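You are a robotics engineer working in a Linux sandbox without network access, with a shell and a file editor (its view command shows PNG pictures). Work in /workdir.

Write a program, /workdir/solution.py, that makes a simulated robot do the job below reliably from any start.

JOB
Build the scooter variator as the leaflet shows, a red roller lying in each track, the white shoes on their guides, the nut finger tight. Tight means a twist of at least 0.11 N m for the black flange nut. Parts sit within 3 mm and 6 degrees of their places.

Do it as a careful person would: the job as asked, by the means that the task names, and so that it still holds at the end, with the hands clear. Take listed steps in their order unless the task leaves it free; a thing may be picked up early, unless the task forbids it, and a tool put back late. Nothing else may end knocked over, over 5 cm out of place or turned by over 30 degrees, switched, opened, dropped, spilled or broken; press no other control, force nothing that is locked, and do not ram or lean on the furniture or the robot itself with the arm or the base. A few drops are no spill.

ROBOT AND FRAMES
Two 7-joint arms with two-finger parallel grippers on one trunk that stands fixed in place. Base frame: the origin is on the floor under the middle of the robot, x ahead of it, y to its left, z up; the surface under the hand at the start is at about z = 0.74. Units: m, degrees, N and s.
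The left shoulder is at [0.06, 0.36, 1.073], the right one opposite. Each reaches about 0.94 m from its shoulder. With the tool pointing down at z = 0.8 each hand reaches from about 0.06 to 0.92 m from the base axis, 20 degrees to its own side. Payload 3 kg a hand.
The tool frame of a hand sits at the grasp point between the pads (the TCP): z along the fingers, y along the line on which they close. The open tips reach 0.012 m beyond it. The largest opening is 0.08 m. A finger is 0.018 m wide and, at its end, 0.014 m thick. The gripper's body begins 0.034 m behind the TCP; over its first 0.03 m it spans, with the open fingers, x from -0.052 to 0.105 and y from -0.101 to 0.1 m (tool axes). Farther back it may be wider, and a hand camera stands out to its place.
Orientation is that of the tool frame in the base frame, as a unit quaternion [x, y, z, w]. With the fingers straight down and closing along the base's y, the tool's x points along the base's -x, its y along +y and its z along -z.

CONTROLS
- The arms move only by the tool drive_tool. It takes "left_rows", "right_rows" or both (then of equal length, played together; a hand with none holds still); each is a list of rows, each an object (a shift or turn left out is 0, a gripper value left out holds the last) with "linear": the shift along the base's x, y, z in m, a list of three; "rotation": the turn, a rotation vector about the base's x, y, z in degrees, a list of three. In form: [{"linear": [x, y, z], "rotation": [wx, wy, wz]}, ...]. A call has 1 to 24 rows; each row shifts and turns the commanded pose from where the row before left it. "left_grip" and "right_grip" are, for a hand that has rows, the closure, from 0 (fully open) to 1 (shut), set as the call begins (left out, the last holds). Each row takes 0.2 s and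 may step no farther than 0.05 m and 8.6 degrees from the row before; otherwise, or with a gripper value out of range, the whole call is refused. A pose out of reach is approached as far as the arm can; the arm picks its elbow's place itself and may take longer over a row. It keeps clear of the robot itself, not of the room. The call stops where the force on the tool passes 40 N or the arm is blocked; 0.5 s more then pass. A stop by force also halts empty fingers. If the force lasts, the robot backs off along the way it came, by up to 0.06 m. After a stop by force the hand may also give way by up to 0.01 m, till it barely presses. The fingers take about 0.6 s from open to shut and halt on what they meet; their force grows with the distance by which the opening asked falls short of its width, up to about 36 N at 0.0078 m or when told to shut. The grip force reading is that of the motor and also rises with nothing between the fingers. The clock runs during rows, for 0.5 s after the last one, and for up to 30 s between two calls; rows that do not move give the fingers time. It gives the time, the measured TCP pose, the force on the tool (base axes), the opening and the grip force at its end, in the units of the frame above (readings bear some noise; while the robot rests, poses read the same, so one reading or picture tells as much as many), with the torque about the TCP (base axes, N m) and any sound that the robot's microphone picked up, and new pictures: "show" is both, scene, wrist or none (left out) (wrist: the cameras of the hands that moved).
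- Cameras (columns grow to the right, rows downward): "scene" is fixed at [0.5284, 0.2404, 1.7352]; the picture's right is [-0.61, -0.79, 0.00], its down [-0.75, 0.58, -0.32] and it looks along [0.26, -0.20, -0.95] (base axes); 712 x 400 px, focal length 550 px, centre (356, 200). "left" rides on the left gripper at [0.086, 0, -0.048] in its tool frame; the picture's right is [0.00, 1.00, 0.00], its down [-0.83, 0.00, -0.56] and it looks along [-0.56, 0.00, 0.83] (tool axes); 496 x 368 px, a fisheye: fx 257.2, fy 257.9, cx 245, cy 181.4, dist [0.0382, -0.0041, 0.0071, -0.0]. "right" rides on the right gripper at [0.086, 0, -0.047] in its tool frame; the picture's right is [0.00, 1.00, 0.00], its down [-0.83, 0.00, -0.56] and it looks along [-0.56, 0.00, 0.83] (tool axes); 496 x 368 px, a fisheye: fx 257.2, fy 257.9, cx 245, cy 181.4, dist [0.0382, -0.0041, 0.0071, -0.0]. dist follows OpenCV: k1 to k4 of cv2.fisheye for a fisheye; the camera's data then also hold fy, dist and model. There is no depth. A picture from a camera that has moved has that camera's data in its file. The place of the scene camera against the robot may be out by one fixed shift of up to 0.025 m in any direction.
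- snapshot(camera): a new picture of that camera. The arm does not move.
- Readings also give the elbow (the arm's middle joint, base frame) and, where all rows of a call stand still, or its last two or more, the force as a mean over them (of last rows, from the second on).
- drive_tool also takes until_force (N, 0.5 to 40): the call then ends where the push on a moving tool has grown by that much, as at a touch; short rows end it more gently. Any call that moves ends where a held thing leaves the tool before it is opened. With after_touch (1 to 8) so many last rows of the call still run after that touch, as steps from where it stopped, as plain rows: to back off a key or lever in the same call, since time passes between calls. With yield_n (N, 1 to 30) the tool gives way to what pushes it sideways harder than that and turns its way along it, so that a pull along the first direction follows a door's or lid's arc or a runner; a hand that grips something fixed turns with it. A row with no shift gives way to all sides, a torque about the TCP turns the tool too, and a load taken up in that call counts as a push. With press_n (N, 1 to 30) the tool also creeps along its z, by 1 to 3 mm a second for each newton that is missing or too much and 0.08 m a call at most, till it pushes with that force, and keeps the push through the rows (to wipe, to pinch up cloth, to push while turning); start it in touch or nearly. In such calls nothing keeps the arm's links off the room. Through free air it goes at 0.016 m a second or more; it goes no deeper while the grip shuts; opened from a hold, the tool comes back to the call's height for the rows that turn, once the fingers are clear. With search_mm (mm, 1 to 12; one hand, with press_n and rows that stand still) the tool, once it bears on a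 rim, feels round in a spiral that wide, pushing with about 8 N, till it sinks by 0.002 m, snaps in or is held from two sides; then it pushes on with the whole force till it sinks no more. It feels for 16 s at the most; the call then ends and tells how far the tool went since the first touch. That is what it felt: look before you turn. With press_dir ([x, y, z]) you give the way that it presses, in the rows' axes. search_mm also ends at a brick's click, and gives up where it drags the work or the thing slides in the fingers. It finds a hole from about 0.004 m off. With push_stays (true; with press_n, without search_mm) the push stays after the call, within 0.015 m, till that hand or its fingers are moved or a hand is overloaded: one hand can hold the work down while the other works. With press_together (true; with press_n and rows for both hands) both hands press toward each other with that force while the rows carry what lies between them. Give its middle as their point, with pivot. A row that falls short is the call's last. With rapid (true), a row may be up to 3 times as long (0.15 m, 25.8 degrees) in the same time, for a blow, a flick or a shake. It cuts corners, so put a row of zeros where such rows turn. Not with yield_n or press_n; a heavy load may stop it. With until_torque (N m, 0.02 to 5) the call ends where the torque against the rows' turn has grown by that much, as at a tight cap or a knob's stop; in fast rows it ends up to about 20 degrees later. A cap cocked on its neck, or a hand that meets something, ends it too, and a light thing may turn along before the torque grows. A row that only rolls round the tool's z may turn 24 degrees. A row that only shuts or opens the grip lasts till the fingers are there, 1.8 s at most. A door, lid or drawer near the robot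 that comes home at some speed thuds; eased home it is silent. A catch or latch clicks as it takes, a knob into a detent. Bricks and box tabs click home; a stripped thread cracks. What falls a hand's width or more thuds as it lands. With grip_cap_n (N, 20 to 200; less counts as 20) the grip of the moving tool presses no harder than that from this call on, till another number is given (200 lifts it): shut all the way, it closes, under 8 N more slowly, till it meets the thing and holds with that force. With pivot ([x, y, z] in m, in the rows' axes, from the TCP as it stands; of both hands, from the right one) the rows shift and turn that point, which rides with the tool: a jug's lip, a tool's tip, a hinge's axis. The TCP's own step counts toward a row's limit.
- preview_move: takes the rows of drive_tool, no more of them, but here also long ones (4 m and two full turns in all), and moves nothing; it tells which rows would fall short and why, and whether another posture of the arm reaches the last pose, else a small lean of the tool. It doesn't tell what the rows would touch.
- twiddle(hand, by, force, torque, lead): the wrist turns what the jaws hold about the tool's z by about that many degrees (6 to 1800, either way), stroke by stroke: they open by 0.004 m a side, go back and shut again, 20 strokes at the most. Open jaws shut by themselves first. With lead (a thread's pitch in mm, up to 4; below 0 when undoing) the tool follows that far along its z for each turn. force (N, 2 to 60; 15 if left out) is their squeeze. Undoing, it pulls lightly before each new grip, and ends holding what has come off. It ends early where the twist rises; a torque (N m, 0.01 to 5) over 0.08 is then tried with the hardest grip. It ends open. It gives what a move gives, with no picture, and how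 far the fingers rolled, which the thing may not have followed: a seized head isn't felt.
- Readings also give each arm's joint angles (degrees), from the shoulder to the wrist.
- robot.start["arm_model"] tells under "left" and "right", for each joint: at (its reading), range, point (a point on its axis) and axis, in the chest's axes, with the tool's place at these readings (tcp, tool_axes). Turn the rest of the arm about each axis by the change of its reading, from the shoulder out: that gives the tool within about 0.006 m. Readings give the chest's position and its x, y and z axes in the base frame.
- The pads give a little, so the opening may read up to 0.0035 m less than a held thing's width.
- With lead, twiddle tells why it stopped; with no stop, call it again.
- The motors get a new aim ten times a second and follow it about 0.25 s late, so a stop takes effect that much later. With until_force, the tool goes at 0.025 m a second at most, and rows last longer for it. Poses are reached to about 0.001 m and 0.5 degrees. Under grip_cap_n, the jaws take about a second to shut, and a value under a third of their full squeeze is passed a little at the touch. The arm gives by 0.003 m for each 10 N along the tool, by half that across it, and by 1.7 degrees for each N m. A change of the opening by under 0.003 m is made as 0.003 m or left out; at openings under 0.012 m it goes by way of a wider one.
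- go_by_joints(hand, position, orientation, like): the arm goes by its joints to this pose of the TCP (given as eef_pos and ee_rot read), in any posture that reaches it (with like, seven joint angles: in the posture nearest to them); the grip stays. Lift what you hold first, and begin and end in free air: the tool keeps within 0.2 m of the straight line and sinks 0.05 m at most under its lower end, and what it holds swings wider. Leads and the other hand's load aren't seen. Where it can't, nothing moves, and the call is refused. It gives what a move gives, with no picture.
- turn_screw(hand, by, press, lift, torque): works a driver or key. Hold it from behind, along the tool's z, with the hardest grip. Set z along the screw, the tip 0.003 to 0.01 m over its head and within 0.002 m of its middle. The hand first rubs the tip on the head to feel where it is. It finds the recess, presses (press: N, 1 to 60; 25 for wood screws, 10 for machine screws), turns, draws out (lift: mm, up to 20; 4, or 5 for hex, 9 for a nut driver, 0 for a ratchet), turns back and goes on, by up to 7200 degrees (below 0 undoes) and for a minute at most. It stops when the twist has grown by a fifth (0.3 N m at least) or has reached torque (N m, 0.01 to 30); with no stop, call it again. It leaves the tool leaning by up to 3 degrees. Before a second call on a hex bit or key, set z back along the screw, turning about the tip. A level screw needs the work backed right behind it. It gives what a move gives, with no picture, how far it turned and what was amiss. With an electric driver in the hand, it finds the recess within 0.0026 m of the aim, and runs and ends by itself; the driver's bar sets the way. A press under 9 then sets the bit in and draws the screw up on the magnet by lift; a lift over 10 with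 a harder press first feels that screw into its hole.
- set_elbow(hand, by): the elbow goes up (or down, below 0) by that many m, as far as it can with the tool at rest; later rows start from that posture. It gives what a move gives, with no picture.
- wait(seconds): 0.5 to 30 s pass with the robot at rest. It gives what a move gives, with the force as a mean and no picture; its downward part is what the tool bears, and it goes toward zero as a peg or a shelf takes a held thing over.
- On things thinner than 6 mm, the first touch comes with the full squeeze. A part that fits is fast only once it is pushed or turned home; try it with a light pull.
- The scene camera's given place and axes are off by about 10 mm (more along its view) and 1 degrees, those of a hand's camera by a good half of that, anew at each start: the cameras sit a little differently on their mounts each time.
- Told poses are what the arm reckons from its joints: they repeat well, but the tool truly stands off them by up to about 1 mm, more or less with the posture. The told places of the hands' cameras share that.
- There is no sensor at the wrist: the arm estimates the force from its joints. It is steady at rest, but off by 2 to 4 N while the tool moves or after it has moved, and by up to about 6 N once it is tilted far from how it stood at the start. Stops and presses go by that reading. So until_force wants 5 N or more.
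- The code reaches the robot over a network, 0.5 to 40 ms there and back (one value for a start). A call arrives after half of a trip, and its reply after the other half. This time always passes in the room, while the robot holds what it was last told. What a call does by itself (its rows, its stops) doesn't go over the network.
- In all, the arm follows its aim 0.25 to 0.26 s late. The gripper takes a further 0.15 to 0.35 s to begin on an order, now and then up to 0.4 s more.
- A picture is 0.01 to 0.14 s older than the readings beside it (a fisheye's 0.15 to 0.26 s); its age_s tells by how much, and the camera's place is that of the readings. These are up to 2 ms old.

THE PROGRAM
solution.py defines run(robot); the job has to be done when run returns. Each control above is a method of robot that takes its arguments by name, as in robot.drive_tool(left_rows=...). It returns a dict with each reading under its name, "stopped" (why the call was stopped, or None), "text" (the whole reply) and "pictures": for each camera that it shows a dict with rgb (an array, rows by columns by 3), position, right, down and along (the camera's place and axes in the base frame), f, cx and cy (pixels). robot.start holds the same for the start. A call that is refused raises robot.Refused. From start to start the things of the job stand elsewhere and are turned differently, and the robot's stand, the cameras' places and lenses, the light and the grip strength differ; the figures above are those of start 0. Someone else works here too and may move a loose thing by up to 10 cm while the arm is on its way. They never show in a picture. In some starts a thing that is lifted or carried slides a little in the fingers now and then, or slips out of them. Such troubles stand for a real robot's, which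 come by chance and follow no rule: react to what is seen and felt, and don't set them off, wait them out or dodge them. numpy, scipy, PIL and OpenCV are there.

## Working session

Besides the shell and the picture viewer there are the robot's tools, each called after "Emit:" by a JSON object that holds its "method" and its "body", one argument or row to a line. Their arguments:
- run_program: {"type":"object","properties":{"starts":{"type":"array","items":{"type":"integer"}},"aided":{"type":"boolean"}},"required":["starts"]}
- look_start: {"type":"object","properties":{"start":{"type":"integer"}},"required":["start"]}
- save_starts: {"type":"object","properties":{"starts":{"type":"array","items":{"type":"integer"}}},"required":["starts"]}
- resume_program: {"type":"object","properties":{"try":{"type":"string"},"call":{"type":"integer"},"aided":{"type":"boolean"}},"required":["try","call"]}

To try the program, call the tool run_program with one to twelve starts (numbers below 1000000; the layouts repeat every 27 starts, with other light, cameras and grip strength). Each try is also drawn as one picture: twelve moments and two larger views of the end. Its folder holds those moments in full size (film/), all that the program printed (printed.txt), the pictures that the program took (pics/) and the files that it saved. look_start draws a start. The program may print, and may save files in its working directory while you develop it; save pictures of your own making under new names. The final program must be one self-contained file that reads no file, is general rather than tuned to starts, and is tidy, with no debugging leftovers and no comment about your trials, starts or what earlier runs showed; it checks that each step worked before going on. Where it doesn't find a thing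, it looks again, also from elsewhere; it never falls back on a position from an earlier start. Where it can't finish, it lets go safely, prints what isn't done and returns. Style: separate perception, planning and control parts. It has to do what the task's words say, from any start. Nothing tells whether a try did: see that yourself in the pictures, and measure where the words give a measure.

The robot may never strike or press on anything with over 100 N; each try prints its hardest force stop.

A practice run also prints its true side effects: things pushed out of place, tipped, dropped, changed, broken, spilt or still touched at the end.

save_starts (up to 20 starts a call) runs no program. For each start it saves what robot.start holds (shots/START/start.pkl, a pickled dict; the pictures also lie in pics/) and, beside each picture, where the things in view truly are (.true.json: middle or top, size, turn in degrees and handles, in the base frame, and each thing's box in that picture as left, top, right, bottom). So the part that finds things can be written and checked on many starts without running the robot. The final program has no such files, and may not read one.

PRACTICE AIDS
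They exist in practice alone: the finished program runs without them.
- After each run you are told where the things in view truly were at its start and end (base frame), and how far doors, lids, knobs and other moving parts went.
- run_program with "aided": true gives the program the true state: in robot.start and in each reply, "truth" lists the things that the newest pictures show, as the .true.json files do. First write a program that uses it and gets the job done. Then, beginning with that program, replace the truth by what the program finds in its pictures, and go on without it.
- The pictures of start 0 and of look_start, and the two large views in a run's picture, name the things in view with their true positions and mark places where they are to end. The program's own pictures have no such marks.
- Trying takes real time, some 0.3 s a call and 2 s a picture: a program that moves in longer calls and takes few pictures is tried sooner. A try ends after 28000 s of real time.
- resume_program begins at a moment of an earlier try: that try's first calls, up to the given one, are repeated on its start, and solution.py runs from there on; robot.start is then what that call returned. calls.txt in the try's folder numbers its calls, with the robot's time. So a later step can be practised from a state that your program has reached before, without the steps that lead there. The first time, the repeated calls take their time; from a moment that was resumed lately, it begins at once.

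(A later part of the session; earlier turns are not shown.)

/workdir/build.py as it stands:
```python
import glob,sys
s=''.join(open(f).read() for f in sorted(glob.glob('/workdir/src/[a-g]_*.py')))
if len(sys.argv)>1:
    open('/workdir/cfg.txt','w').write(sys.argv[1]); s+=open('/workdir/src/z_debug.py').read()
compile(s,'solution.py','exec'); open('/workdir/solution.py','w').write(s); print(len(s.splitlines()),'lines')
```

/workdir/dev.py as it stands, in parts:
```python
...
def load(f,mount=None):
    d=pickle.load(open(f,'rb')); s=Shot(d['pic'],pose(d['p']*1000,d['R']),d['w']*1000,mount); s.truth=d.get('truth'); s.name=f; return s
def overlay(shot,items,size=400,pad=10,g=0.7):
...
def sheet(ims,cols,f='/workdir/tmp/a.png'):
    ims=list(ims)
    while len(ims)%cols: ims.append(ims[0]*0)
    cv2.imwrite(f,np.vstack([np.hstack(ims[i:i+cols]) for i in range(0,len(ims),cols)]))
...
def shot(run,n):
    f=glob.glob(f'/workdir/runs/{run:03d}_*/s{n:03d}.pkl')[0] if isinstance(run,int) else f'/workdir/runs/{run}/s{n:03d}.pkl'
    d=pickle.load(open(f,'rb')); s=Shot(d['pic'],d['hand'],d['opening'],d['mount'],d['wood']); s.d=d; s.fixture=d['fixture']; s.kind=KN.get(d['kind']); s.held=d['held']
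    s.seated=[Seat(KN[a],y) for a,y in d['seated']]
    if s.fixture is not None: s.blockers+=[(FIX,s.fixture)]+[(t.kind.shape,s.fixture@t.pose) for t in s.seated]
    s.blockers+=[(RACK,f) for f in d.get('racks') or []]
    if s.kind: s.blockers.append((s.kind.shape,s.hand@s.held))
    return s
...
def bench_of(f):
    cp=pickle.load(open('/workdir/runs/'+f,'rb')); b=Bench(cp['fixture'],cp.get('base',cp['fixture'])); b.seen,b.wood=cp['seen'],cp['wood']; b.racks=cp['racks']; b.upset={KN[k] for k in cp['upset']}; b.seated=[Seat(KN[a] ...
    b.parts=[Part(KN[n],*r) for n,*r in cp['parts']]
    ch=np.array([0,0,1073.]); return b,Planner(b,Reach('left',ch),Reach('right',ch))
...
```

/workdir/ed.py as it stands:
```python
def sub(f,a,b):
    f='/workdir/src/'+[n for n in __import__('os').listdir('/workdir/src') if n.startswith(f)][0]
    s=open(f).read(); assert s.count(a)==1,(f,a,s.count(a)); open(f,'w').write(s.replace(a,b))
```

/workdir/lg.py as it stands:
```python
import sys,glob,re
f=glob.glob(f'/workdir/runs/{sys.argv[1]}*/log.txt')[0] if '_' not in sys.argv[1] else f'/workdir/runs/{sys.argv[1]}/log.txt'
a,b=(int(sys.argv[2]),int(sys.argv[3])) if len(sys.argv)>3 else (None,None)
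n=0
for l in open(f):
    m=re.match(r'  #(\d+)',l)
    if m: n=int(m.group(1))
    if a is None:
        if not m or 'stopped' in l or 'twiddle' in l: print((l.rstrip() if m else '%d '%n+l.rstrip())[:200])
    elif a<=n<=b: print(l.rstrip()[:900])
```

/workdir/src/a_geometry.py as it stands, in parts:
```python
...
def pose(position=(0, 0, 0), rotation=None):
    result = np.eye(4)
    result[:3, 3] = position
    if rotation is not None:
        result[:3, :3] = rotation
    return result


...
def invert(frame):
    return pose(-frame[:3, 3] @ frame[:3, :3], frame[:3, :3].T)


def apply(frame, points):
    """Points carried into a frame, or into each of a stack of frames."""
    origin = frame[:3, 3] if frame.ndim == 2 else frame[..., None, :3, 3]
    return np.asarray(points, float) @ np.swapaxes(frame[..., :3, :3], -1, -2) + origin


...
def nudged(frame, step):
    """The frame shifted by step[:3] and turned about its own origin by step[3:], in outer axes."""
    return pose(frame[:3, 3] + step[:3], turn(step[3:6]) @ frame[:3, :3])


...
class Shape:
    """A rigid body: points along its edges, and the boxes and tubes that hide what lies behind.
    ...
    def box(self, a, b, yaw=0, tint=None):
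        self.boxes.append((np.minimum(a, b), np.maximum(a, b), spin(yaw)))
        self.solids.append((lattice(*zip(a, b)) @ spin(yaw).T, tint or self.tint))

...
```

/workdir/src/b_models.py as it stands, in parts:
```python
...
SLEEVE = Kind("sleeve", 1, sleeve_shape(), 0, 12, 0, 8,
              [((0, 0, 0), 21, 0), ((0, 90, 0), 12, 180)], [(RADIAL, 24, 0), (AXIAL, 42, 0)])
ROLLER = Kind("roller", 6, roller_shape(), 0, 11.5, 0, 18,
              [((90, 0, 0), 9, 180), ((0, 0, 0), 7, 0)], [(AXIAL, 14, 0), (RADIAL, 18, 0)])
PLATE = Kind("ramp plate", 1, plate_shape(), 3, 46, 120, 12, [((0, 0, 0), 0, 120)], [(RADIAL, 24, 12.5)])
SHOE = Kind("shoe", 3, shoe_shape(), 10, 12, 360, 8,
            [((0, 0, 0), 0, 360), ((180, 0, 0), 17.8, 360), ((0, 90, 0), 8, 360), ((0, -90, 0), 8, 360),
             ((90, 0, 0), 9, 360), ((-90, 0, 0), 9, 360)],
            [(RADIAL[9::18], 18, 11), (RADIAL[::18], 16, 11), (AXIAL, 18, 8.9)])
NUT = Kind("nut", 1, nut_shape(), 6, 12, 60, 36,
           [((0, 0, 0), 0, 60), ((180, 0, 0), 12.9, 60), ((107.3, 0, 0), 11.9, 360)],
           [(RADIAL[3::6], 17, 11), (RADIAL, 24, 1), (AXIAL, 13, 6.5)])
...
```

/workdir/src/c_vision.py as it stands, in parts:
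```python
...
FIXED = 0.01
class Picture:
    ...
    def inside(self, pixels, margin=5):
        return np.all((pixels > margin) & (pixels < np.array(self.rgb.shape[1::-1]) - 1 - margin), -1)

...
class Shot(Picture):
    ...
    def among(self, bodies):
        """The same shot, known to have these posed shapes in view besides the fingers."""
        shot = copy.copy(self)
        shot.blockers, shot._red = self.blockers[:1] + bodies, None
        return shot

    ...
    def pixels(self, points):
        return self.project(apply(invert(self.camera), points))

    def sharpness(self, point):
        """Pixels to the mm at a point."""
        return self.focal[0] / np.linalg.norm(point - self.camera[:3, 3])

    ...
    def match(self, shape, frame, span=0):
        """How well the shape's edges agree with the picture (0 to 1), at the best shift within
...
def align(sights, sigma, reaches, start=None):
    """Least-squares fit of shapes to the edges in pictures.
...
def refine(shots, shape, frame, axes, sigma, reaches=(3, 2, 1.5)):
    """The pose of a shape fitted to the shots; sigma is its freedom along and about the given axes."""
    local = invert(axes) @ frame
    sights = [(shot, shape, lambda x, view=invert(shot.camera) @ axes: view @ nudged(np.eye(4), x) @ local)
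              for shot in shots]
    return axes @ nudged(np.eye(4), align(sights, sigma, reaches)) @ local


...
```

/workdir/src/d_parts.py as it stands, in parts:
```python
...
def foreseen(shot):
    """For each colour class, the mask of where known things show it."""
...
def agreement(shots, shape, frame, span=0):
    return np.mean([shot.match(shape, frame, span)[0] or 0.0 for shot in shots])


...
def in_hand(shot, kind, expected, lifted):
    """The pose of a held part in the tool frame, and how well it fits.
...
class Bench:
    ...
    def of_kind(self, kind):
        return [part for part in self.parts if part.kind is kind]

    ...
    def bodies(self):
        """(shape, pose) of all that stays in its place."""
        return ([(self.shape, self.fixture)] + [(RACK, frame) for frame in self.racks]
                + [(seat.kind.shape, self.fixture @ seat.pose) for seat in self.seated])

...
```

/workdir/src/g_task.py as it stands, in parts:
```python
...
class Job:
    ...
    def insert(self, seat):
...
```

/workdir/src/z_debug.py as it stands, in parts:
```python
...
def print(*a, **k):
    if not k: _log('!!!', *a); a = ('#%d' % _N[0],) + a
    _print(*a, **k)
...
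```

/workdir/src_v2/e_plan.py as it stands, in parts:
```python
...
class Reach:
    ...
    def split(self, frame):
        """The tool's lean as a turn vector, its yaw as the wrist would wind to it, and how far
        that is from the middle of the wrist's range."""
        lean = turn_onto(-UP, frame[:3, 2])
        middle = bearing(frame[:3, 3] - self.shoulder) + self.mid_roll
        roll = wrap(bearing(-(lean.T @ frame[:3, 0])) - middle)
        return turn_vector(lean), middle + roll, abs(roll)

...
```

```bash
cd /workdir; cat > t45.py <<'E'
from dev import *
b,P=bench_of('040_start55/cp433.pkl'); s=shot('040_start55',400).among(b.bodies())
ps=b.of_kind(SHOE); print([s.pixels(p.middle) for p in ps], [s.sharpness(p.middle) for p in ps])
im=s.rgb[:,:,::-1].copy(); h=foreseen(s)['hand']; im[h]=im[h]//2+np.array([0,0,100],np.uint8)
ins=s.inside(np.indices(h.shape[::-1]).T); im[~ins]=im[~ins]//2+np.array([100,0,0],np.uint8)
for p in ps:
    for u in s.pixels(p.points): cv2.circle(im,(int(u[0]),int(u[1])),0,(0,255,0),-1)
cv2.imwrite('tmp/a.png',cv2.resize(im,None,fx=2,fy=2))
E
python t45.py
```

```text
[array([470.05, 370.84]), array([489.65, 362.57])] [np.float64(1.2655610485581017), np.float64(1.1842657955227904)]
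```

View /workdir/tmp/a.png

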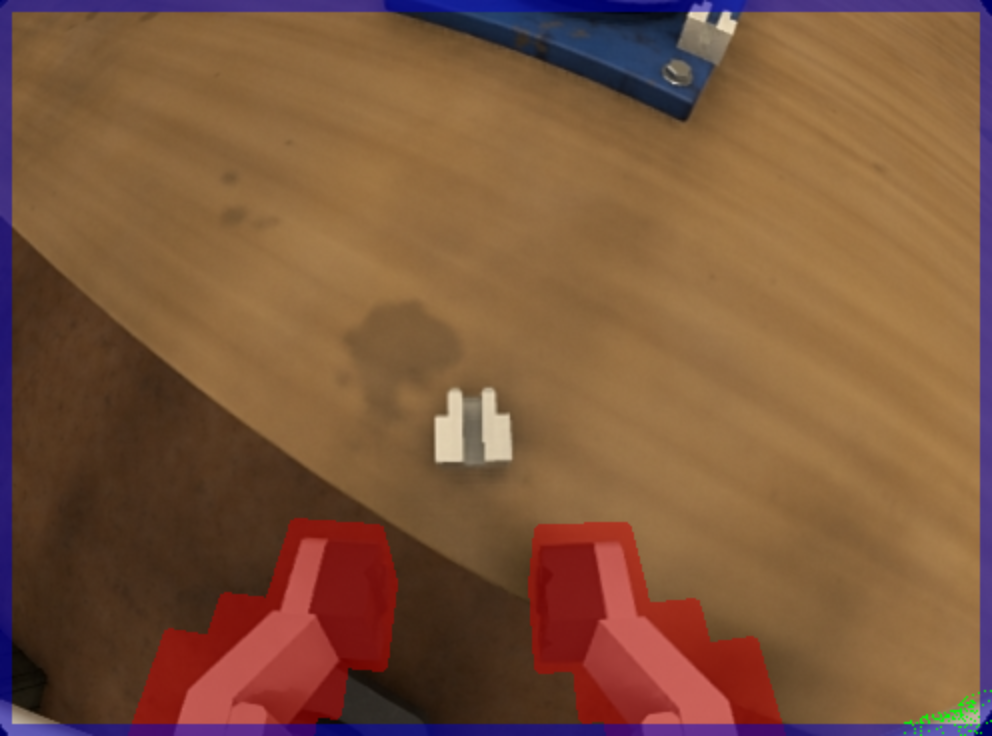

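```bash
cd /workdir; cat > /tmp/e.py <<'E'
import sys; sys.path.insert(0,'/workdir')
from ed import sub
sub('b','''    """Boxes that enclose both fingers, in the tool frame."""
    shape = Shape("hand")
    for side in (-1, 1):
''','''    """Boxes that enclose both fingers and the palm, in the tool frame."""
    shape = Shape("hand")
    for side in (-1, 1):
        shape.box((-25, 0, -50), (25, side * 105, -33))
''')
E
python /tmp/e.py; cat > t45.py <<'E'
from dev import *
ims=[]
for run,n in (('040_start55',400),('040_start55',454),('040_start55',447),('040_start55',422),('040_start57',252),('040_start58',sorted(int(f[-7:-4]) for f in glob.glob('runs/040_start58/s*.pkl'))[20])):
    s=shot(run,n); s=s.among([])
    im=s.rgb[:,:,::-1].copy(); h=foreseen(s)['hand']; e=h&~(cv2.erode(h.astype(np.uint8),np.ones((3,3)))>0); im[e]=(0,0,255)
    ims.append(im)
sheet(ims,3)
E
python t45.py
```

```text
(no output)
```

View /workdir/tmp/a.png

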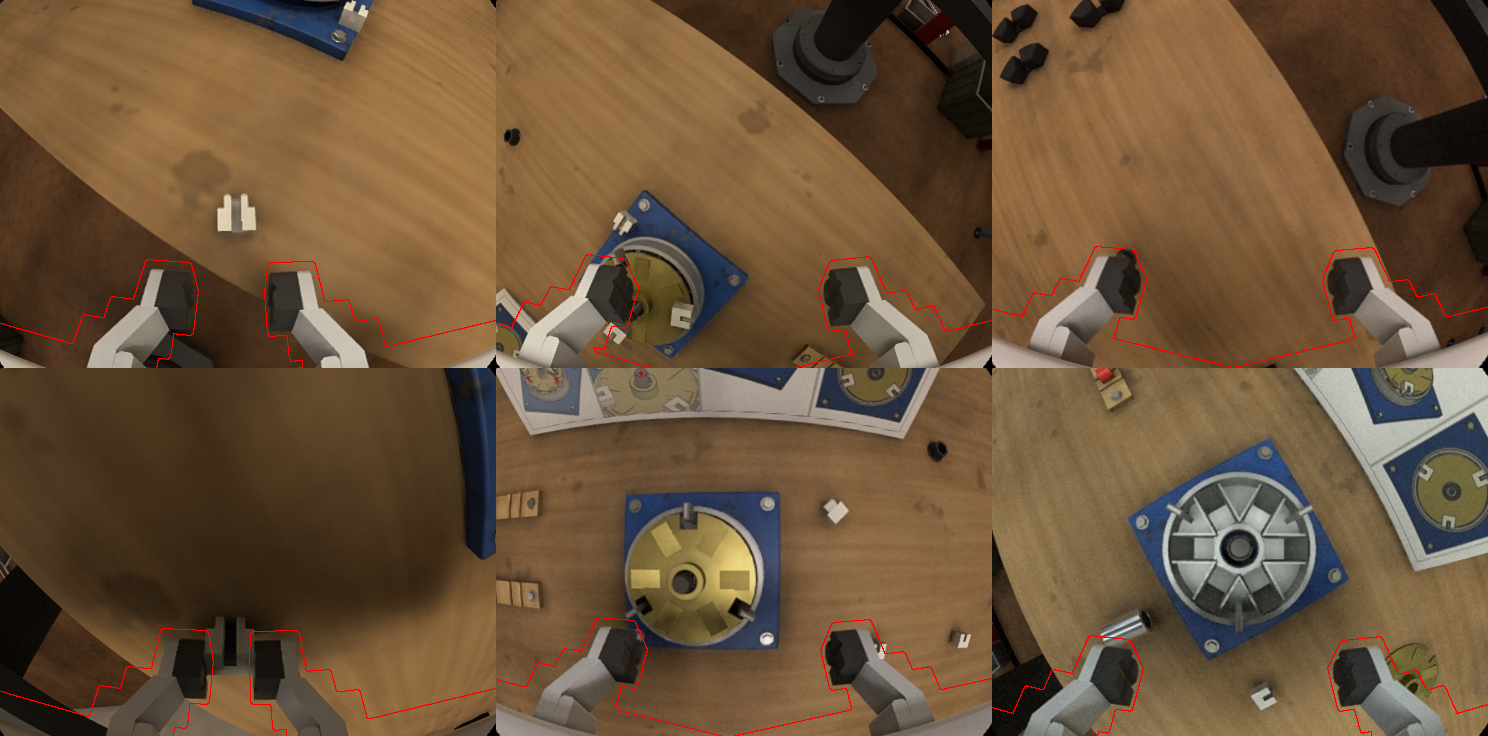

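```bash
cd /workdir; python - <<'E'
from ed import sub
sub('b','shape.box((-25, 0, -50), (25, side * 105, -33))','shape.box((-21, 0, -50), (21, side * 105, -34))')
E
python build.py "{'cp':'runs/040_start55/cp433.pkl','attempts':3}"
```

```text
2421 lines
```

Emit:
{"method": "resume_program", "body": {
  "try": "040_start55",
  "call": 433,
  "aided": true
}}

```text
start 55: the program crashed; ended at 906 s after 2 calls; force stops 0; side effects: none; picture: runs/041_start55/film.png
truly, at the start (base frame, m): pulley sleeve middle [0.767, -0.12, 0.761], turned -127.0 degrees; ramp plate middle [0.901, -0.122, 0.747], turned -83.0 degrees; red roller weight middle [0.759, 0.351, 0.757], turned 90.0 degrees; red roller weight middle [0.755, 0.33, 0.757], turned -90.0 degrees; red roller weight middle [0.763, 0.304, 0.757], turned -90.0 degrees; red roller weight middle [0.851, 0.38, 0.757], turned -90.0 degrees; red roller weight middle [0.855, 0.33, 0.757], turned -90.0 degrees; red roller weight middle [0.855, 0.28, 0.757], turned -90.0 degrees; white guide shoe middle [0.691, -0.11, 0.749], turned 5.0 degrees; white guide shoe middle [0.72, -0.23, 0.749], turned 28.0 degrees; white guide shoe middle [0.653, -0.206, 0.749], turned 24.0 degrees; black flange nut middle [0.793, -0.207, 0.746], turned -92.0 degrees
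truly, at the end (base frame, m): ramp plate middle [0.785, 0.06, 0.801], turned 31.0 degrees; white guide shoe middle [0.753, -0.002, 0.76], turned 10.0 degrees; white guide shoe middle [0.825, 0.06, 0.799], turned 0.0 degrees; white guide shoe middle [0.765, 0.094, 0.799], turned 120.0 degrees; black flange nut middle [0.793, -0.207, 0.746], turned -92.0 degrees; leaflet middle [1.071, 0.11, 0.873], turned -89.0 degrees; black damper rubber middle [0.685, -0.492, 0.754], turned -90.0 degrees; black damper rubber middle [0.685, -0.577, 0.754], turned -90.0 degrees; black damper rubber middle [0.81, -0.492, 0.754], turned -90.0 degrees; black damper rubber middle [0.81, -0.577, 0.754], turned -90.0 degrees
Traceback (most recent call last):
  File "solution.py", line 2409, in run
    job.steps = job.steps[-cp['steps']:]; job.posts = cp['posts']; job.reference = [Shot.__new__(Shot) for _ in cp['refs']]
                                                                                                                ~~^^^^^^^^
TypeError: 'NoneType' object is not iterable
```

```bash
cd /workdir; python - <<'E'
from ed import sub
sub('z',"""_N[0] = cp['n']
""","""_N[0] = cp['n']
        import glob as _g
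        for f in sorted(_g.glob('/workdir/' + _os.path.dirname(cfg['cp']) + '/cp*.pkl'))[::-1]:
            if cp['refs'] is None and int(f[-7:-4]) < cp['n']: cp['refs'] = _pk.load(open(f, 'rb'))['refs']
""")
E
python build.py "{'cp':'runs/040_start55/cp433.pkl','attempts':3}"
```

```text
2424 lines
```

Emit:
{"method": "resume_program", "body": {
  "try": "040_start55",
  "call": 433,
  "aided": true
}}

```text
start 55: the program ran to its end; ended at 1519 s after 190 calls; force stops 0; side effects: none; picture: runs/042_start55/film.png
truly, at the start (base frame, m): pulley sleeve middle [0.767, -0.12, 0.761], turned -127.0 degrees; ramp plate middle [0.901, -0.122, 0.747], turned -83.0 degrees; red roller weight middle [0.759, 0.351, 0.757], turned 90.0 degrees; red roller weight middle [0.755, 0.33, 0.757], turned -90.0 degrees; red roller weight middle [0.763, 0.304, 0.757], turned -90.0 degrees; red roller weight middle [0.851, 0.38, 0.757], turned -90.0 degrees; red roller weight middle [0.855, 0.33, 0.757], turned -90.0 degrees; red roller weight middle [0.855, 0.28, 0.757], turned -90.0 degrees; white guide shoe middle [0.691, -0.11, 0.749], turned 5.0 degrees; white guide shoe middle [0.72, -0.23, 0.749], turned 28.0 degrees; white guide shoe middle [0.653, -0.206, 0.749], turned 24.0 degrees; black flange nut middle [0.793, -0.207, 0.746], turned -92.0 degrees
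truly, at the end (base frame, m): ramp plate middle [0.785, 0.06, 0.801], turned 29.0 degrees; red roller weight middle [0.763, 0.047, 0.778], turned -150.0 degrees; white guide shoe middle [0.765, 0.026, 0.799], turned -121.0 degrees; white guide shoe middle [0.825, 0.06, 0.799], turned -1.0 degrees; white guide shoe middle [0.766, 0.095, 0.799], turned 120.0 degrees; black flange nut middle [0.785, 0.06, 0.815], turned 59.0 degrees; black damper rubber middle [0.685, -0.492, 0.754], turned -90.0 degrees; black damper rubber middle [0.685, -0.577, 0.754], turned -90.0 degrees; black damper rubber middle [0.81, -0.492, 0.754], turned -90.0 degrees; black damper rubber middle [0.81, -0.577, 0.754], turned -90.0 degrees
#567 Setback: the nut sits badly in the fingers.
#622 The variator is built and its nut is tight.
```

```bash
cd /workdir; python lg.py 042_start55 | grep -v ' fixture ' | cut -c1-190
```

```text
0 === fit shoe 240 call 435 clock None
0 pick right shoe -1 556.7 -173.8 753.5 w16 yaw 125 tilt 0 cant 0 skew 10 off 0 stretch 516
446  seen nothing
448 inspect 644.8 -219.0 740.5 260
448 known: nut(792,-206,746)0.77
450 inspect 644.8 -59.0 740.5 260
450 known: nut(792,-206,746)0.77 sho2(752,-2,758)0.59
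450 pick right shoe 2 751.8 -2.1 758.5 w18 yaw 90 tilt -32 cant 0 skew -16 off -6 stretch 660
460  seen shoe 3 751.4 -2.1 759.2 0.78 true 1.6 0.1 0.8 yaw 10
460 pick right shoe -1 801.6 -20.4 763.7 w16 yaw 71 tilt -20 cant 0 skew -20 off 0 stretch 696
471  seen nothing
471 pick right shoe 3 751.4 -2.1 759.2 w18 yaw 93 tilt 0 cant 0 skew 0 off -6 stretch 695
482  seen shoe 3 751.2 -1.9 759.1 0.78 true 1.8 -0.1 0.9 yaw 10
485 put right shoe 3 698.8 -63.0 748.5
  #487 r 6 til_force=6 | 699.9 -68.7 762.8 F 1.9 1.4 0.4 w16.8 stopped in row 6 (right hand): the force on the tool changed by as much as was asked; the
489 pick left shoe 3 698.8 -63.0 748.5 w18 yaw -180 tilt 52 cant 0 skew 0 off 8 stretch 600
500  seen shoe 3 698.4 -60.7 748.3 0.68 true 1.6 -1.3 -0.3 yaw -2
503 put left shoe 0 676.8 -79.0 750.5
  #506 l 6 til_force=6 | 676.4 -70.3 761.4 F 0.1 0.8 1.2 w17.4 stopped in row 5 (left hand): the force on the tool changed by as much as was asked; the c
508 pick left shoe 0 676.8 -79.0 750.5 w18 yaw -90 tilt 0 cant 0 skew 0 off 0 stretch 677
519  seen shoe 0 676.1 -77.2 750.7 0.80 true 0.9 -0.8 -1.7 yaw 90
523  gripped 0.3 0.2 0.0 / -0.0 0.0 0.2 0.86 true 0.7 -1.7 -2.1 yaw 90
526  in hand 0.0 0.0 0.0 / -0.0 0.0 0.1 0.89 true -0.1 0.1 -2.3 yaw -120
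528  in hand -0.0 -0.0 0.0 / 0.0 0.0 0.0 0.86 true -0.2 0.0 -2.5 yaw -120
  #531 l 6 til_force=7 | 766.4 26.6 819.7 F -1.6 0.6 0.9 w17.4 stopped in row 5 (left hand): the force on the tool changed by as much as was asked; the c
  #532 l 4 til_force=7 | 766.2 26.6 818.5 F -0.4 0.2 1.4 w17.4 stopped in row 3 (left hand): the force on the tool changed by as much as was asked; the c
  #533 l 2 press_n=10 search_mm=2 | 764.9 25.7 811.1 F -0.7 -0.1 2.5 w17.4 stopped in row 2 (left hand): it sank and bears again, or is held from two sides; the comm
537  evidence shoe 240 1 0.79
542  evidence shoe 0 2 0.84
542  evidence shoe 120 2 0.69
542  evidence shoe 240 2 0.84
542 === fit nut 0 call 542 clock 1207.0
542 pick right nut 0 792.0 -206.2 746.5 w17 yaw 61 tilt 0 cant 0 skew 0 off 0 stretch 669
547  seen nut 0 792.2 -207.3 746.4 0.76 true 0.8 0.3 -0.4 yaw -92
551 put right nut 0 660.8 -127.0 746.5
  #555 r 5 til_force=6 | 661.2 -126.7 756.4 F 1.3 1.6 -0.6 w16.5 stopped in row 5 (right hand): the force on the tool changed by as much as was asked; the
557 pick left nut 0 660.8 -127.0 746.5 w17 yaw -0 tilt 0 cant 0 skew 0 off 0 stretch 694
562  seen nut 0 661.2 -125.6 746.5 0.81 true 0.8 -0.4 -0.5 yaw -89
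567  gripped 2.7 0.0 0.0 / 0.0 0.2 0.0 0.80 true 3.4 -0.2 -0.8 yaw -89
567 !!! Setback: the nut sits badly in the fingers.
567 === recover nut 0 call 567 clock 1254.4
567 put left nut 0 660.8 -127.0 746.5
573 inspect 661.8 -125.6 757.3 230
573 known: nut(661,-127,746)1.00
578  evidence nut 0 2 0.22
578 compared
578 known: nut(661,-127,746)1.00
578 === fit nut 0 call 578 clock 1279.4
578 pick left nut 0 660.8 -127.0 746.5 w17 yaw -180 tilt 0 cant 0 skew 0 off 0 stretch 694
590  seen nut 0 664.4 -126.2 746.4 0.79 true -0.4 -1.8 -0.4 yaw -89
594  gripped 0.9 0.1 0.0 / 0.0 -0.0 -0.0 0.79 true -1.1 -1.7 -0.0 yaw -88
597  in hand -0.0 0.1 0.0 / 0.0 0.0 -0.0 0.88 true 0.7 -0.9 0.0 yaw 90
599  in hand -0.0 0.0 -0.0 / 0.0 0.0 -0.0 0.87 true 1.4 -0.7 -0.4 yaw 90
  #601 l 4 til_force=7 | 785.9 60.4 841.0 F -1.2 0.4 -0.4 w16.5 stopped in row 3 (left hand): the force on the tool changed by as much as was asked; the c
  #602 l 3 til_force=7 | 785.5 60.0 840.5 F 0.4 0.9 -1.8 w16.5 stopped in row 3 (left hand): the force on the tool changed by as much as was asked; the c
  #603 l 2 press_n=10 search_mm=2 | 784.3 60.3 833.6 F 0.3 -1.1 0.2 w16.5 stopped in row 2 (left hand): it sank and bears again, or is held from two sides; the comm
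  #604 l twiddle by=1800 force=20 torque=0.3 lead=1.25 | 784.5 60.9 830.6 F 0.5 -0.1 -0.8 w26.7
  #605 l twiddle by=1800 force=20 torque=0.3 lead=1.25 | 784.7 60.8 827.2 F 0.9 -1.1 0.3 w26.7
  #606 l twiddle by=1800 force=20 torque=0.3 lead=1.25 | 785.3 59.9 827.2 F 0.8 0.4 -0.6 w27.0 it turns too hard, or the strokes slip, at about 0.21 N m
610  evidence nut 0 1 0.80
622  evidence nut 0 2 0.74
622 !!! The variator is built and its nut is tight.
623 end; real time 306 clock 1518.5
```

```bash
cd /workdir; cat > t46.py <<'E'
import glob,re,collections
R=collections.defaultdict(list)
for f in sorted(glob.glob('runs/0[2-4]*/log.txt')):
    kind=None;n=0
    for l in open(f):
        m=re.match(r'  #(\d+)',l)
        if m: n=int(m.group(1))
        if l.startswith('pick'): kind=l.split()[2]; yaw=float(l.split('yaw ')[1].split()[0]); seen=None
        if l.startswith(' seen') and 'true' in l: seen=l.split('true ')[1].split()[:2]
        if l.startswith(' gripped'):
            w=l.split(); R[kind].append((float(w[1]),float(w[8]),w[10:12],seen,yaw,f[5:-8],n))
for k,v in R.items():
    import numpy as np
    x=np.array([a[0] for a in v]); print(k,len(v),'mean %.2f sd %.2f'%(x.mean(),x.std()),'>1.5:',(abs(x)>1.5).sum())
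    if k!='roller':
        for a in v:
            if abs(a[0])>1.5: print('   ',a)
E
python t46.py
```

```text
sleeve 45 mean -0.34 sd 1.08 >1.5: 7
    (-2.9, 0.73, ['4.0', '2.9'], None, -150.0, '027_start0', 73)
    (-2.4, 0.72, ['2.7', '3.0'], None, -150.0, '027_start0', 91)
    (-1.6, 0.55, ['-0.8', '0.4'], ['-1.3', '0.0'], -150.0, '032_start31', 49)
    (-2.3, 0.64, ['0.3', '-0.8'], ['-0.8', '-0.3'], -180.0, '033_start34', 117)
    (-2.5, 0.55, ['-0.6', '-2.3'], ['-0.9', '-2.6'], -120.0, '033_start35', 114)
    (-2.1, 0.69, ['-0.7', '-1.2'], ['1.0', '0.2'], 30.0, '033_start37', 49)
    (1.6, 0.59, ['-1.2', '0.2'], ['-0.2', '1.0'], -120.0, '040_start56', 114)
roller 185 mean -0.23 sd 1.02 >1.5: 22
ramp 28 mean 0.05 sd 0.74 >1.5: 0
shoe 73 mean -0.02 sd 1.08 >1.5: 12
    (1.9, 0.88, ['0.5', '1.0'], ['-0.2', '0.4'], -150.0, '025_start11', 324)
    (-1.8, 0.77, ['-0.4', '-0.6'], ['-1.6', '-0.9'], -193.0, '030_start27', 298)
    (1.9, 0.79, ['-0.1', '0.2'], ['0.6', '0.4'], -152.0, '030_start28', 355)
    (-2.5, 0.8, ['-0.2', '-0.3'], ['-1.1', '-1.4'], -150.0, '032_start27', 332)
    (-1.7, 0.81, ['-0.6', '-1.1'], ['-1.2', '-0.6'], -153.0, '032_start27', 389)
    (-1.7, 0.75, ['-0.7', '-2.0'], ['-0.9', '-2.2'], -150.0, '032_start32', 332)
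    (-2.0, 0.84, ['-0.2', '-0.3'], ['-0.7', '-1.2'], -166.0, '033_start34', 317)
    (-1.7, 0.86, ['0.1', '-0.2'], ['-0.5', '-0.8'], -171.0, '033_start34', 425)
    (1.7, 0.86, ['0.1', '0.5'], ['-0.4', '0.9'], -90.0, '040_start56', 511)
    (-1.6, 0.82, ['-1.7', '-0.7'], ['-1.4', '-0.3'], -185.0, '040_start57', 245)
    (-2.8, 0.84, ['-0.7', '-0.0'], ['-1.2', '0.3'], -180.0, '040_start57', 323)
    (-1.6, 0.73, ['-2.4', '1.0'], ['-1.3', '-0.2'], -210.0, '040_start57', 434)
nut 20 mean 0.40 sd 1.02 >1.5: 3
    (1.7, 0.82, ['0.0', '0.3'], ['0.0', '0.3'], -150.0, '025_start11', 372)
    (2.1, 0.75, ['-0.7', '0.4'], ['0.2', '1.1'], -180.0, '030_start28', 472)
    (2.7, 0.8, ['3.4', '-0.2'], ['0.8', '-0.4'], -0.0, '042_start55', 567)
```

```bash
cd /workdir; cat > t47.py <<'E'
from dev import *
ims=[]
for run,n in (('042_start55',567),('042_start55',594),('030_start28',472),('025_start11',372)):
    s=shot(run,n); h=s.held
    row=[]
    for x in np.arange(-3,3.1,0.5):
        f=s.hand@pose((x,0,0))@h; row.append(agreement([s],NUT.shape,f))
    print(run,n,h[:3,3],np.array(row))
    new,sc=in_hand(s,NUT,h,False)
    ims+= [overlay(s,[(NUT.shape,s.hand@h)],330,pad=14,g=0.5),overlay(s,[(NUT.shape,s.hand@new)],330,pad=14,g=0.5)]
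sheet(ims,4)
E
python t47.py
```

```text
042_start55 567 [ 0.44  0.   15.49] [0.   0.05 0.15 0.25 0.26 0.3  0.37 0.47 0.6  0.75 0.78 0.8  0.79]
042_start55 594 [-0.41  0.   16.57] [0.28 0.3  0.34 0.43 0.57 0.68 0.75 0.79 0.78 0.76 0.71 0.66 0.6 ]
030_start28 472 [ 0.09  0.   16.21] [0.   0.12 0.22 0.26 0.27 0.3  0.38 0.51 0.66 0.75 0.76 0.71 0.66]
025_start11 372 [ 0.06  0.   15.86] [0.16 0.23 0.28 0.3  0.42 0.56 0.7  0.78 0.81 0.81 0.79 0.75 0.69]
```

View /workdir/tmp/a.png

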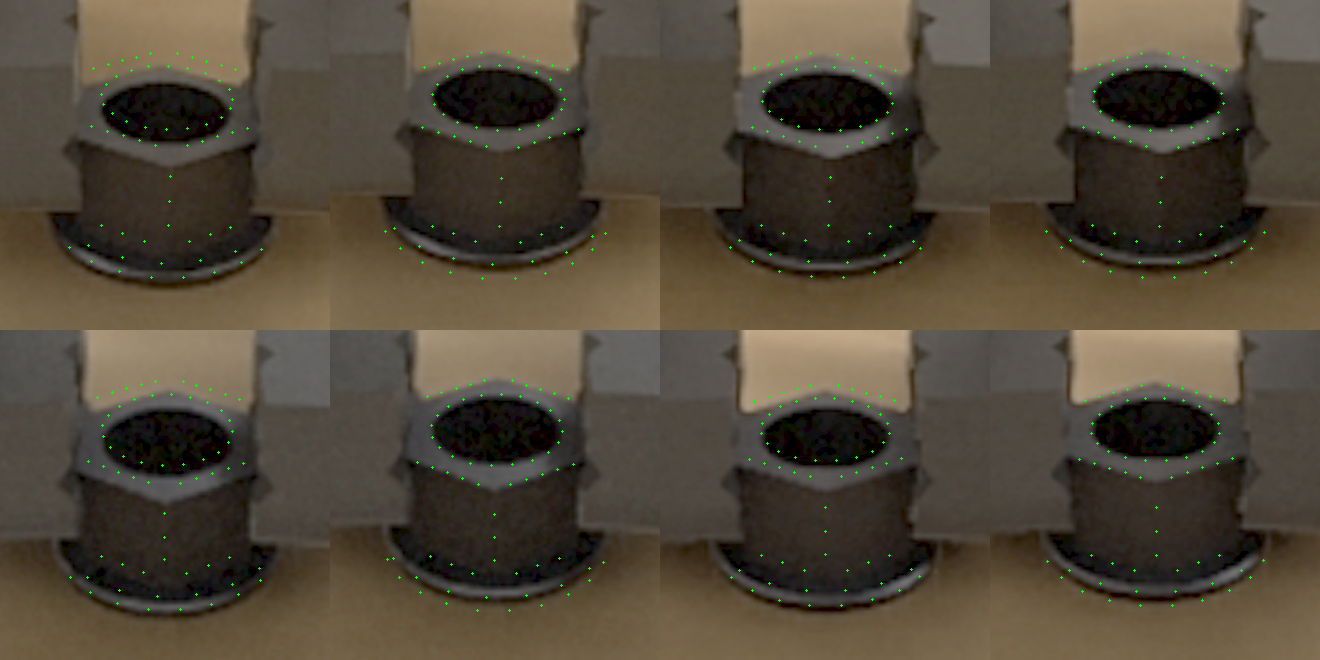

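```bash
cd /workdir; cat > t48.py <<'E'
from dev import *
import re,sys
TN={'pulley sleeve': SLEEVE, 'ramp plate': PLATE, 'red roller weight': ROLLER, 'white guide shoe': SHOE, 'black flange nut': NUT}
out=[]
for f in sorted(glob.glob('runs/03[0-9]*/log.txt')+glob.glob('runs/04*/log.txt')):
    run=f[5:-8]; n=0; looks=[]
    for l in open(f):
        m=re.match(r'  #(\d+)',l)
        if m:
            n=int(m.group(1))
            if 'show=wrist' in l: looks.append(n)
        if l.startswith(' gripped') and 'true' in l and len(looks)>2:
            far,near,g=[shot(run,k) for k in looks[-3:]]
            k=g.kind
            if k not in (NUT,SHOE): continue
            if abs(np.linalg.norm(far.hand[:3,3]-near.hand[:3,3])-63)>4: continue
            exp=g.hand@g.held
            a,sc=in_hand(g,k,g.held,False)
            tri=refine([far,near],k.shape,exp,g.hand@pose(g.held[:3,3]),[2,2,2,FIXED,FIXED,4],(4,3,2,1.5))
            # all three, the gripped shot allowed to slide along y and turn
            def place(x,s,grip): 
                y=np.r_[x[0],x[4] if grip else x[1],x[2],0,0,x[5] if grip else x[3]]
                ax=g.hand@pose(g.held[:3,3]); return invert(s.camera)@ax@nudged(np.eye(4),y)@invert(ax)@exp
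            x=align([(s,k.shape,lambda x,s=s:place(x,s,s is g)) for s in (far,near,g)],[2,2,2,4,0.3,1],(5,4,3,2,1.5))
            one=refine([g],k.shape,g.hand@a,g.hand@pose(g.held[:3,3]),[3,.3,3,.3,.5,.7],(2,1.5,1.5,1.5))
            ts=[np.array(t['centre'])*1e3 for t in g.d['truth'] if TN.get(t['name']) is k]
            mid=apply(exp,k.middle); t=min(ts,key=lambda t:np.linalg.norm(t-mid)); loc=lambda p:(apply(invert(g.hand),p)-apply(g.held,k.middle))[[0,2]]
            row=np.r_[loc(apply(g.hand@a,k.middle)),loc(apply(tri,k.middle)),x[[0,2]],loc(apply(one,k.middle)),loc(t)]
            out.append(row); print(run,n,k.name,'| now %5.1f %4.1f | two %5.1f %4.1f | three %5.1f %4.1f | one %5.1f %4.1f | truth %5.1f %4.1f'%tuple(row))
out=np.array(out); print(out.mean(0),out.std(0)); print('x err vs truth',[(out[:,i]-out[:,8]).std().round(2) for i in (0,2,4,6)],out[:,8].std())
E
python t48.py | tail -45
```

```text
032_start33 328 shoe | now   0.7  0.0 | two   1.3 -0.4 | three   1.2 -0.3 | one   0.6  0.2 | truth   1.2  1.7
032_start33 354 shoe | now   0.6  0.0 | two   0.8 -0.2 | three   0.7 -0.1 | one   0.2  0.3 | truth   1.0  1.5
032_start33 401 shoe | now   0.3  0.0 | two   1.5 -1.2 | three   1.1 -0.6 | one   0.7 -0.2 | truth   1.6  1.4
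032_start33 475 shoe | now  -0.7  0.0 | two   0.2 -0.3 | three   0.5 -0.8 | one  -0.6 -0.0 | truth  -1.1  1.5
032_start33 513 nut | now   0.8  0.0 | two   0.4  1.2 | three   1.0 -0.1 | one   0.1  0.5 | truth   2.2 -0.4
033_start34 317 shoe | now  -2.0  0.0 | two  -1.9  0.5 | three  -1.5 -0.2 | one  -2.2  0.2 | truth  -2.4  0.7
033_start34 341 shoe | now  -1.1 -0.0 | two  -0.9 -0.4 | three  -1.2  0.0 | one  -1.0 -0.0 | truth  -1.4  0.8
033_start34 388 shoe | now  -1.0  0.0 | two  -1.4  0.5 | three  -1.2  0.2 | one  -1.1  0.1 | truth  -1.3  0.7
033_start34 425 shoe | now  -1.7  0.0 | two  -1.1 -0.4 | three  -1.3 -0.2 | one  -1.3 -0.2 | truth  -1.7  0.2
033_start34 546 nut | now  -0.7  0.0 | two  -1.8  0.6 | three  -1.7  0.5 | one  -1.6  0.4 | truth  -1.6 -1.4
033_start37 337 shoe | now   0.2  0.0 | two   0.9 -0.5 | three   0.6 -0.2 | one  -0.1  0.2 | truth   0.7  0.8
033_start37 355 shoe | now  -0.0  0.0 | two   0.8 -0.1 | three   1.0 -0.4 | one   0.1 -0.1 | truth   1.2  1.2
033_start37 389 shoe | now   0.2  0.0 | two   1.3 -0.6 | three   1.2 -0.5 | one   0.4 -0.0 | truth   1.7  0.8
033_start37 429 nut | now   0.1  0.0 | two   0.9 -0.4 | three   0.7 -0.2 | one  -0.3  0.3 | truth   1.2 -1.3
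037_start39 264 shoe | now   0.4  0.0 | two   0.7 -0.2 | three   0.6 -0.1 | one   0.2  0.2 | truth  -0.3  1.6
037_start39 301 shoe | now   0.4  0.0 | two   0.3  0.3 | three   0.5  0.1 | one  -0.6  0.8 | truth   0.5  1.9
037_start39 337 shoe | now   0.6  0.0 | two   0.6  0.5 | three   1.0 -0.2 | one   0.3  0.3 | truth   0.8  1.5
038_start39 300 shoe | now  -0.8  0.0 | two  -0.2 -0.2 | three  -0.0 -0.4 | one  -1.7  0.7 | truth  -0.7  1.6
038_start39 336 shoe | now  -0.0  0.0 | two   1.0 -0.3 | three   1.2 -0.7 | one  -1.2  0.8 | truth   1.0  1.5
038_start39 369 shoe | now   0.3  0.0 | two   0.8  0.4 | three   1.4 -0.4 | one  -0.4  0.6 | truth   1.8  1.6
040_start55 281 shoe | now   0.1  0.0 | two  -0.3  0.9 | three   0.2  0.1 | one  -0.1  0.2 | truth  -0.6  1.6
040_start55 330 shoe | now  -0.4 -0.0 | two   0.1 -0.7 | three  -0.2 -0.2 | one  -0.9  0.3 | truth  -2.0  1.3
040_start55 378 shoe | now   0.5  0.0 | two   0.1  0.9 | three   0.5  0.2 | one   0.1  0.4 | truth   0.3  1.8
040_start55 422 shoe | now  -0.2  0.0 | two  -0.1  0.2 | three   0.0  0.0 | one  -0.7  0.4 | truth  -0.7  1.3
040_start56 347 shoe | now   0.9  0.0 | two   0.4  1.0 | three   0.9  0.2 | one   0.3  0.5 | truth   0.3  2.4
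040_start56 398 shoe | now  -0.0  0.0 | two   0.6 -0.0 | three   0.8 -0.3 | one  -1.6  1.1 | truth   0.1  1.6
040_start56 444 shoe | now  -0.1  0.0 | two   0.3  0.5 | three   0.8 -0.3 | one  -0.5  0.4 | truth   0.4  1.7
040_start56 511 shoe | now   1.7  0.0 | two   1.6 -0.1 | three   1.5  0.1 | one   1.6  0.1 | truth   2.1  1.8
040_start56 596 nut | now   1.1  0.0 | two   1.4 -0.2 | three   1.3 -0.1 | one   0.4  0.4 | truth   1.6 -0.5
040_start57 245 shoe | now  -1.6  0.0 | two  -1.7 -0.3 | three  -2.2  0.3 | one  -2.2  0.4 | truth  -3.6  0.8
040_start57 275 shoe | now  -1.2  0.0 | two  -1.3 -0.1 | three  -1.5  0.3 | one  -2.4  0.8 | truth  -3.3  0.7
040_start57 323 shoe | now  -2.8 -0.0 | two  -2.6  0.4 | three  -2.2 -0.3 | one  -3.9  0.7 | truth  -3.7  0.5
040_start57 434 shoe | now  -1.6  0.0 | two  -2.3  0.3 | three  -2.5  0.6 | one  -3.5  1.2 | truth  -4.2  1.4
040_start58 407 shoe | now  -0.1  0.0 | two  -0.0  0.0 | three  -0.0  0.0 | one  -0.3  0.2 | truth  -1.0  1.0
040_start58 466 shoe | now   0.6  0.0 | two   0.9 -0.6 | three   0.3  0.2 | one   0.2  0.4 | truth   0.4  1.4
040_start58 614 shoe | now  -0.8  0.0 | two   0.4 -0.8 | three   0.1 -0.5 | one  -1.2  0.3 | truth  -0.5  0.4
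040_start58 665 shoe | now   0.6  0.0 | two   0.8  0.5 | three   1.1 -0.0 | one   0.2  0.4 | truth   0.9  1.2
040_start58 729 shoe | now   0.8  0.0 | two   1.0  0.0 | three   1.2 -0.1 | one   0.5  0.2 | truth   2.2  0.7
040_start58 768 nut | now  -1.0 -0.0 | two  -1.0 -0.2 | three  -1.2  0.1 | one  -1.6  0.3 | truth  -1.8 -1.3
040_start58 824 nut | now   0.3  0.0 | two   0.7 -0.6 | three   0.3  0.0 | one  -0.0  0.2 | truth   1.0 -1.5
042_start55 523 shoe | now   0.3  0.0 | two  -0.2 -0.3 | three  -1.4  1.1 | one  -0.9  0.9 | truth  -1.5  2.2
042_start55 567 nut | now   2.7  0.0 | two   0.4  1.0 | three  -0.2  1.8 | one  -0.3  1.9 | truth  -0.7  0.8
042_start55 594 nut | now   0.9  0.0 | two  -0.3  1.2 | three   0.3  0.4 | one  -0.5  0.8 | truth  -0.2  0.0
[-0.11  0.02  0.03 -0.01 -0.03  0.03 -0.73  0.46 -0.48  0.9 ] [1.13 0.01 1.06 0.57 1.09 0.48 1.13 0.45 1.72 0.97]
x err vs truth [np.float64(1.07), np.float64(0.94), np.float64(0.87), np.float64(0.94)] 1.7226144080852293
```

```bash
cd /workdir; cat > t48.py <<'E'
from dev import *
import re,sys
TN={'pulley sleeve': SLEEVE, 'ramp plate': PLATE, 'red roller weight': ROLLER, 'white guide shoe': SHOE, 'black flange nut': NUT}
out=collections.defaultdict(list)
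for f in sorted(glob.glob('runs/03[0-9]*/log.txt')+glob.glob('runs/04*/log.txt')):
    run=f[5:-8]; n=0; looks=[]
    for l in open(f):
        m=re.match(r'  #(\d+)',l)
        if m:
            n=int(m.group(1))
            if 'show=wrist' in l: looks.append(n)
        if l.startswith(' gripped') and 'true' in l and len(looks)>2:
            far,near,g=[shot(run,k) for k in looks[-3:]]
            k=g.kind
            if k is ROLLER: continue
            if abs(np.linalg.norm(far.hand[:3,3]-near.hand[:3,3])-63)>4: continue
            exp=g.hand@g.held; ax=g.hand@pose(g.held[:3,3])
            a,sc=in_hand(g,k,g.held,False)
            ts=[np.array(t['centre'])*1e3 for t in g.d['truth'] if TN.get(t['name']) is k]
            mid=apply(exp,k.middle)
            if not ts: continue
            t=min(ts,key=lambda t:np.linalg.norm(t-mid)); loc=lambda p:(apply(invert(g.hand),p)-apply(g.held,k.middle))[0]
            row=[loc(t),0,loc(apply(g.hand@a,k.middle))]
            for zs in (0.2,0.5):
                tri=refine([far,near],k.shape,exp,pose(mid),[4,4,zs,FIXED,FIXED,6],(4,3,2,1.5)); row.append(loc(apply(tri,k.middle)))
                h=g.held.copy(); h[[0,2],3]=(invert(g.hand)@tri)[[0,2],3]
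                for fr in ([0.8,0.25,0.1,0.3,0.5,0.7],[0.3,0.25,0.2,0.3,0.5,0.7]):
                    row.append(loc(apply(refine([g],k.shape,g.hand@h,g.hand@pose((0,0,7)),fr,(5,3,2,1.5)),k.middle)))
            out[k.name].append(row)
print('        prior now | two.2 +x +xz | two.5 +x +xz')
for k,v in out.items():
    v=np.array(v); e=v[:,1:]-v[:,:1]; print(k,len(v),'\n sd',e.std(0),'\n mean',e.mean(0),'\n max',abs(e).max(0))
E
python t48.py | tail -45
```

```text
        prior now | two.2 +x +xz | two.5 +x +xz
sleeve 23 
 sd [1.49 1.23 0.96 1.03 0.96 0.9  0.93 0.91] 
 mean [0.97 0.44 0.82 0.75 0.79 0.65 0.46 0.59] 
 max [4.8  2.32 2.79 2.17 2.62 2.5  1.76 2.37]
ramp plate 19 
 sd [1.63 0.94 1.02 0.93 0.94 1.   0.93 0.93] 
 mean [ 0.14 -0.01  0.05 -0.1  -0.12 -0.17 -0.4  -0.33] 
 max [2.83 1.6  1.92 1.45 1.53 1.8  1.66 1.56]
shoe 49 
 sd [1.75 0.97 0.89 1.03 0.94 0.88 1.02 0.93] 
 mean [0.55 0.3  0.55 0.46 0.51 0.56 0.48 0.53] 
 max [4.22 2.63 2.88 2.56 2.73 2.97 2.49 2.84]
nut 12 
 sd [1.58 1.35 0.9  1.25 0.97 0.84 1.13 0.94] 
 mean [0.22 0.71 0.38 0.66 0.44 0.3  0.5  0.36] 
 max [2.54 3.38 1.78 3.01 1.95 1.79 2.52 1.96]
```

```bash
cd /workdir; cat > t49.py <<'E'
from dev import *
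import re,sys
out=collections.defaultdict(list)
for f in sorted(glob.glob('runs/03[0-9]*/log.txt')+glob.glob('runs/04*/log.txt')):
    run=f[5:-8]; n=0; looks=[]; pos=[]
    for l in open(f):
        m=re.match(r'  #(\d+)',l)
        if m:
            n=int(m.group(1))
            if 'show=wrist' in l: looks.append(n)
            pos.append([float(v) for v in l.split('|')[1].split()[:3]])
        if l.startswith(' seen') and 'nothing' not in l: seen=np.array([float(v) for v in re.findall(r'-?\d+\.\d+',l)[:3]]); k0=len(pos)
        if l.startswith(' gripped') and len(looks)>2:
            far,near,g=[shot(run,k) for k in looks[-3:]]
            k=g.kind
            if k is ROLLER or abs(np.linalg.norm(far.hand[:3,3]-near.hand[:3,3])-63)>4: continue
            exp=g.hand@g.held; mid=apply(exp,k.middle); X=g.hand[:3,0]
            tri=apply(refine([far,near],k.shape,exp,pose(mid),[4,4,.2,FIXED,FIXED,6],(4,3,2,1.5)),k.middle)
            out[k.name].append([(mid-seen)@X,(tri-seen)@X,(np.array(pos[-1])-pos[-3])@X,len(g.d['upset'])>0 and k.name in g.d['upset']])
for k,v in out.items():
    v=np.array(v); print(k,len(v),'exp-seen, tri-seen, hand drift: sd',v[:,:3].std(0),'not upset',v[v[:,3]==0,:3].std(0),(v[:,3]==0).sum())
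print(np.array(out['ramp plate']).T)
E
python t49.py | tail -45
```

```text
sleeve 23 exp-seen, tri-seen, hand drift: sd [0.74 0.3  0.19] not upset [0.57 0.32 0.22] 16
ramp plate 19 exp-seen, tri-seen, hand drift: sd [0.8  0.17 0.06] not upset [0.91 0.2  0.05] 12
shoe 49 exp-seen, tri-seen, hand drift: sd [1.07 0.27 0.18] not upset [0.91 0.15 0.22] 19
nut 12 exp-seen, tri-seen, hand drift: sd [0.85 0.35 0.07] not upset [0.94 0.41 0.07] 7
[[ 0.65 -1.02  0.63  0.76 -0.73  0.56 -0.37  1.07 -0.68  0.05 -0.44  0.03 -0.71 -0.87 -0.91  0.46 -1.37  1.6   0.6 ]
 [-0.12 -0.18  0.48 -0.15 -0.15 -0.28 -0.15 -0.06 -0.03 -0.21 -0.31 -0.12 -0.33 -0.13 -0.21 -0.05 -0.28  0.04 -0.18]
 [-0.09  0.05 -0.01 -0.09  0.   -0.09 -0.04 -0.14  0.    0.    0.   -0.1   0.    0.    0.09  0.09 -0.01  0.   -0.  ]
 [ 0.    0.    0.    0.    0.    1.    1.    1.    1.    1.    1.    1.    0.    0.    0.    0.    0.    0.    0.  ]]
```

```bash
cd /workdir; cat > t50.py <<'E'
from dev import *
import re,sys
for run in ('040_start57','040_start58'):
  n=0; D=[]
  for l in open(f'runs/{run}/log.txt'):
    m=re.match(r'  #(\d+)',l)
    if m and 'show=wrist' in l:
        n=int(m.group(1)); p=np.array([float(v) for v in l.split('|')[1].split()[:3]]); s=shot(run,n); D.append(s.hand[:3,3]-p)
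  D=np.array(D); print(run,D.mean(0),D.std(0))
E
python t50.py; python lg.py 040_start57 308 323 | cut -c1-150
```

```text
040_start57 [0.64 0.48 0.16] [0.96 0.6  0.42]
040_start58 [-0.52  0.53 -0.25] [0.46 0.6  0.19]
  #308 r 2 | 630.1 -160.2 785.6 F 1.3 -0.3 -0.2 w27.5
pick left shoe 0 629.8 -160.2 750.2 w18 yaw -180 tilt 12 cant 0 skew 0 off 0 stretch 663
  #309 r 17 | 500.6 -420.1 1003.2 F 0.4 -0.1 0.0 w27.5
  #310 l 23 left_grip=0.0 | 644.0 -159.4 808.2 F 0.3 2.2 -1.1 w80.0
  #311 l 1 show=wrist | 644.0 -159.3 808.1 F 0.2 2.3 -1.4 w80.0
  #312 l 18 left_grip=0.0 | 623.7 -172.4 807.9 F -0.1 1.0 -1.7 w80.0
  #313 l 1 show=wrist | 623.8 -172.5 808.3 F 0.1 0.9 -1.6 w80.0
  #314 l 18 left_grip=0.0 | 622.0 -148.7 808.4 F 0.1 1.3 -2.7 w80.0
  #315 l 1 show=wrist | 622.0 -148.8 808.4 F 0.1 1.2 -2.7 w80.0
  #316 l 9 left_grip=0.62 | 606.6 -161.0 867.8 F 0.2 -0.5 -1.6 w30.0
  #317 l 1 show=wrist | 606.6 -160.9 867.6 F 0.2 -0.5 -1.7 w30.0
  #318 l 3 | 620.1 -159.7 805.0 F -0.6 1.3 -4.3 w30.0
  #319 l 1 show=wrist | 619.9 -159.8 805.1 F -0.7 1.3 -4.4 w30.0
 seen shoe 0 631.2 -160.3 750.0 0.73 true -1.2 0.3 -1.0 yaw 0
  #320 l 2 | 625.2 -160.1 787.3 F 0.6 1.8 -2.7 w30.0
  #321 l 6 til_force=8 | 630.3 -160.2 764.6 F 0.4 -0.2 -3.0 w30.0
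  #322 l 4 left_grip=1.0 | 630.3 -160.3 764.6 F 0.4 -0.2 -2.9 w17.3
  #323 l 1 show=wrist | 630.3 -160.3 764.6 F 0.4 -0.1 -3.0 w17.3
 gripped -2.8 -0.1 -0.0 / 0.0 -0.1 0.1 0.84 true -0.7 -0.0 -0.7 yaw 1
```

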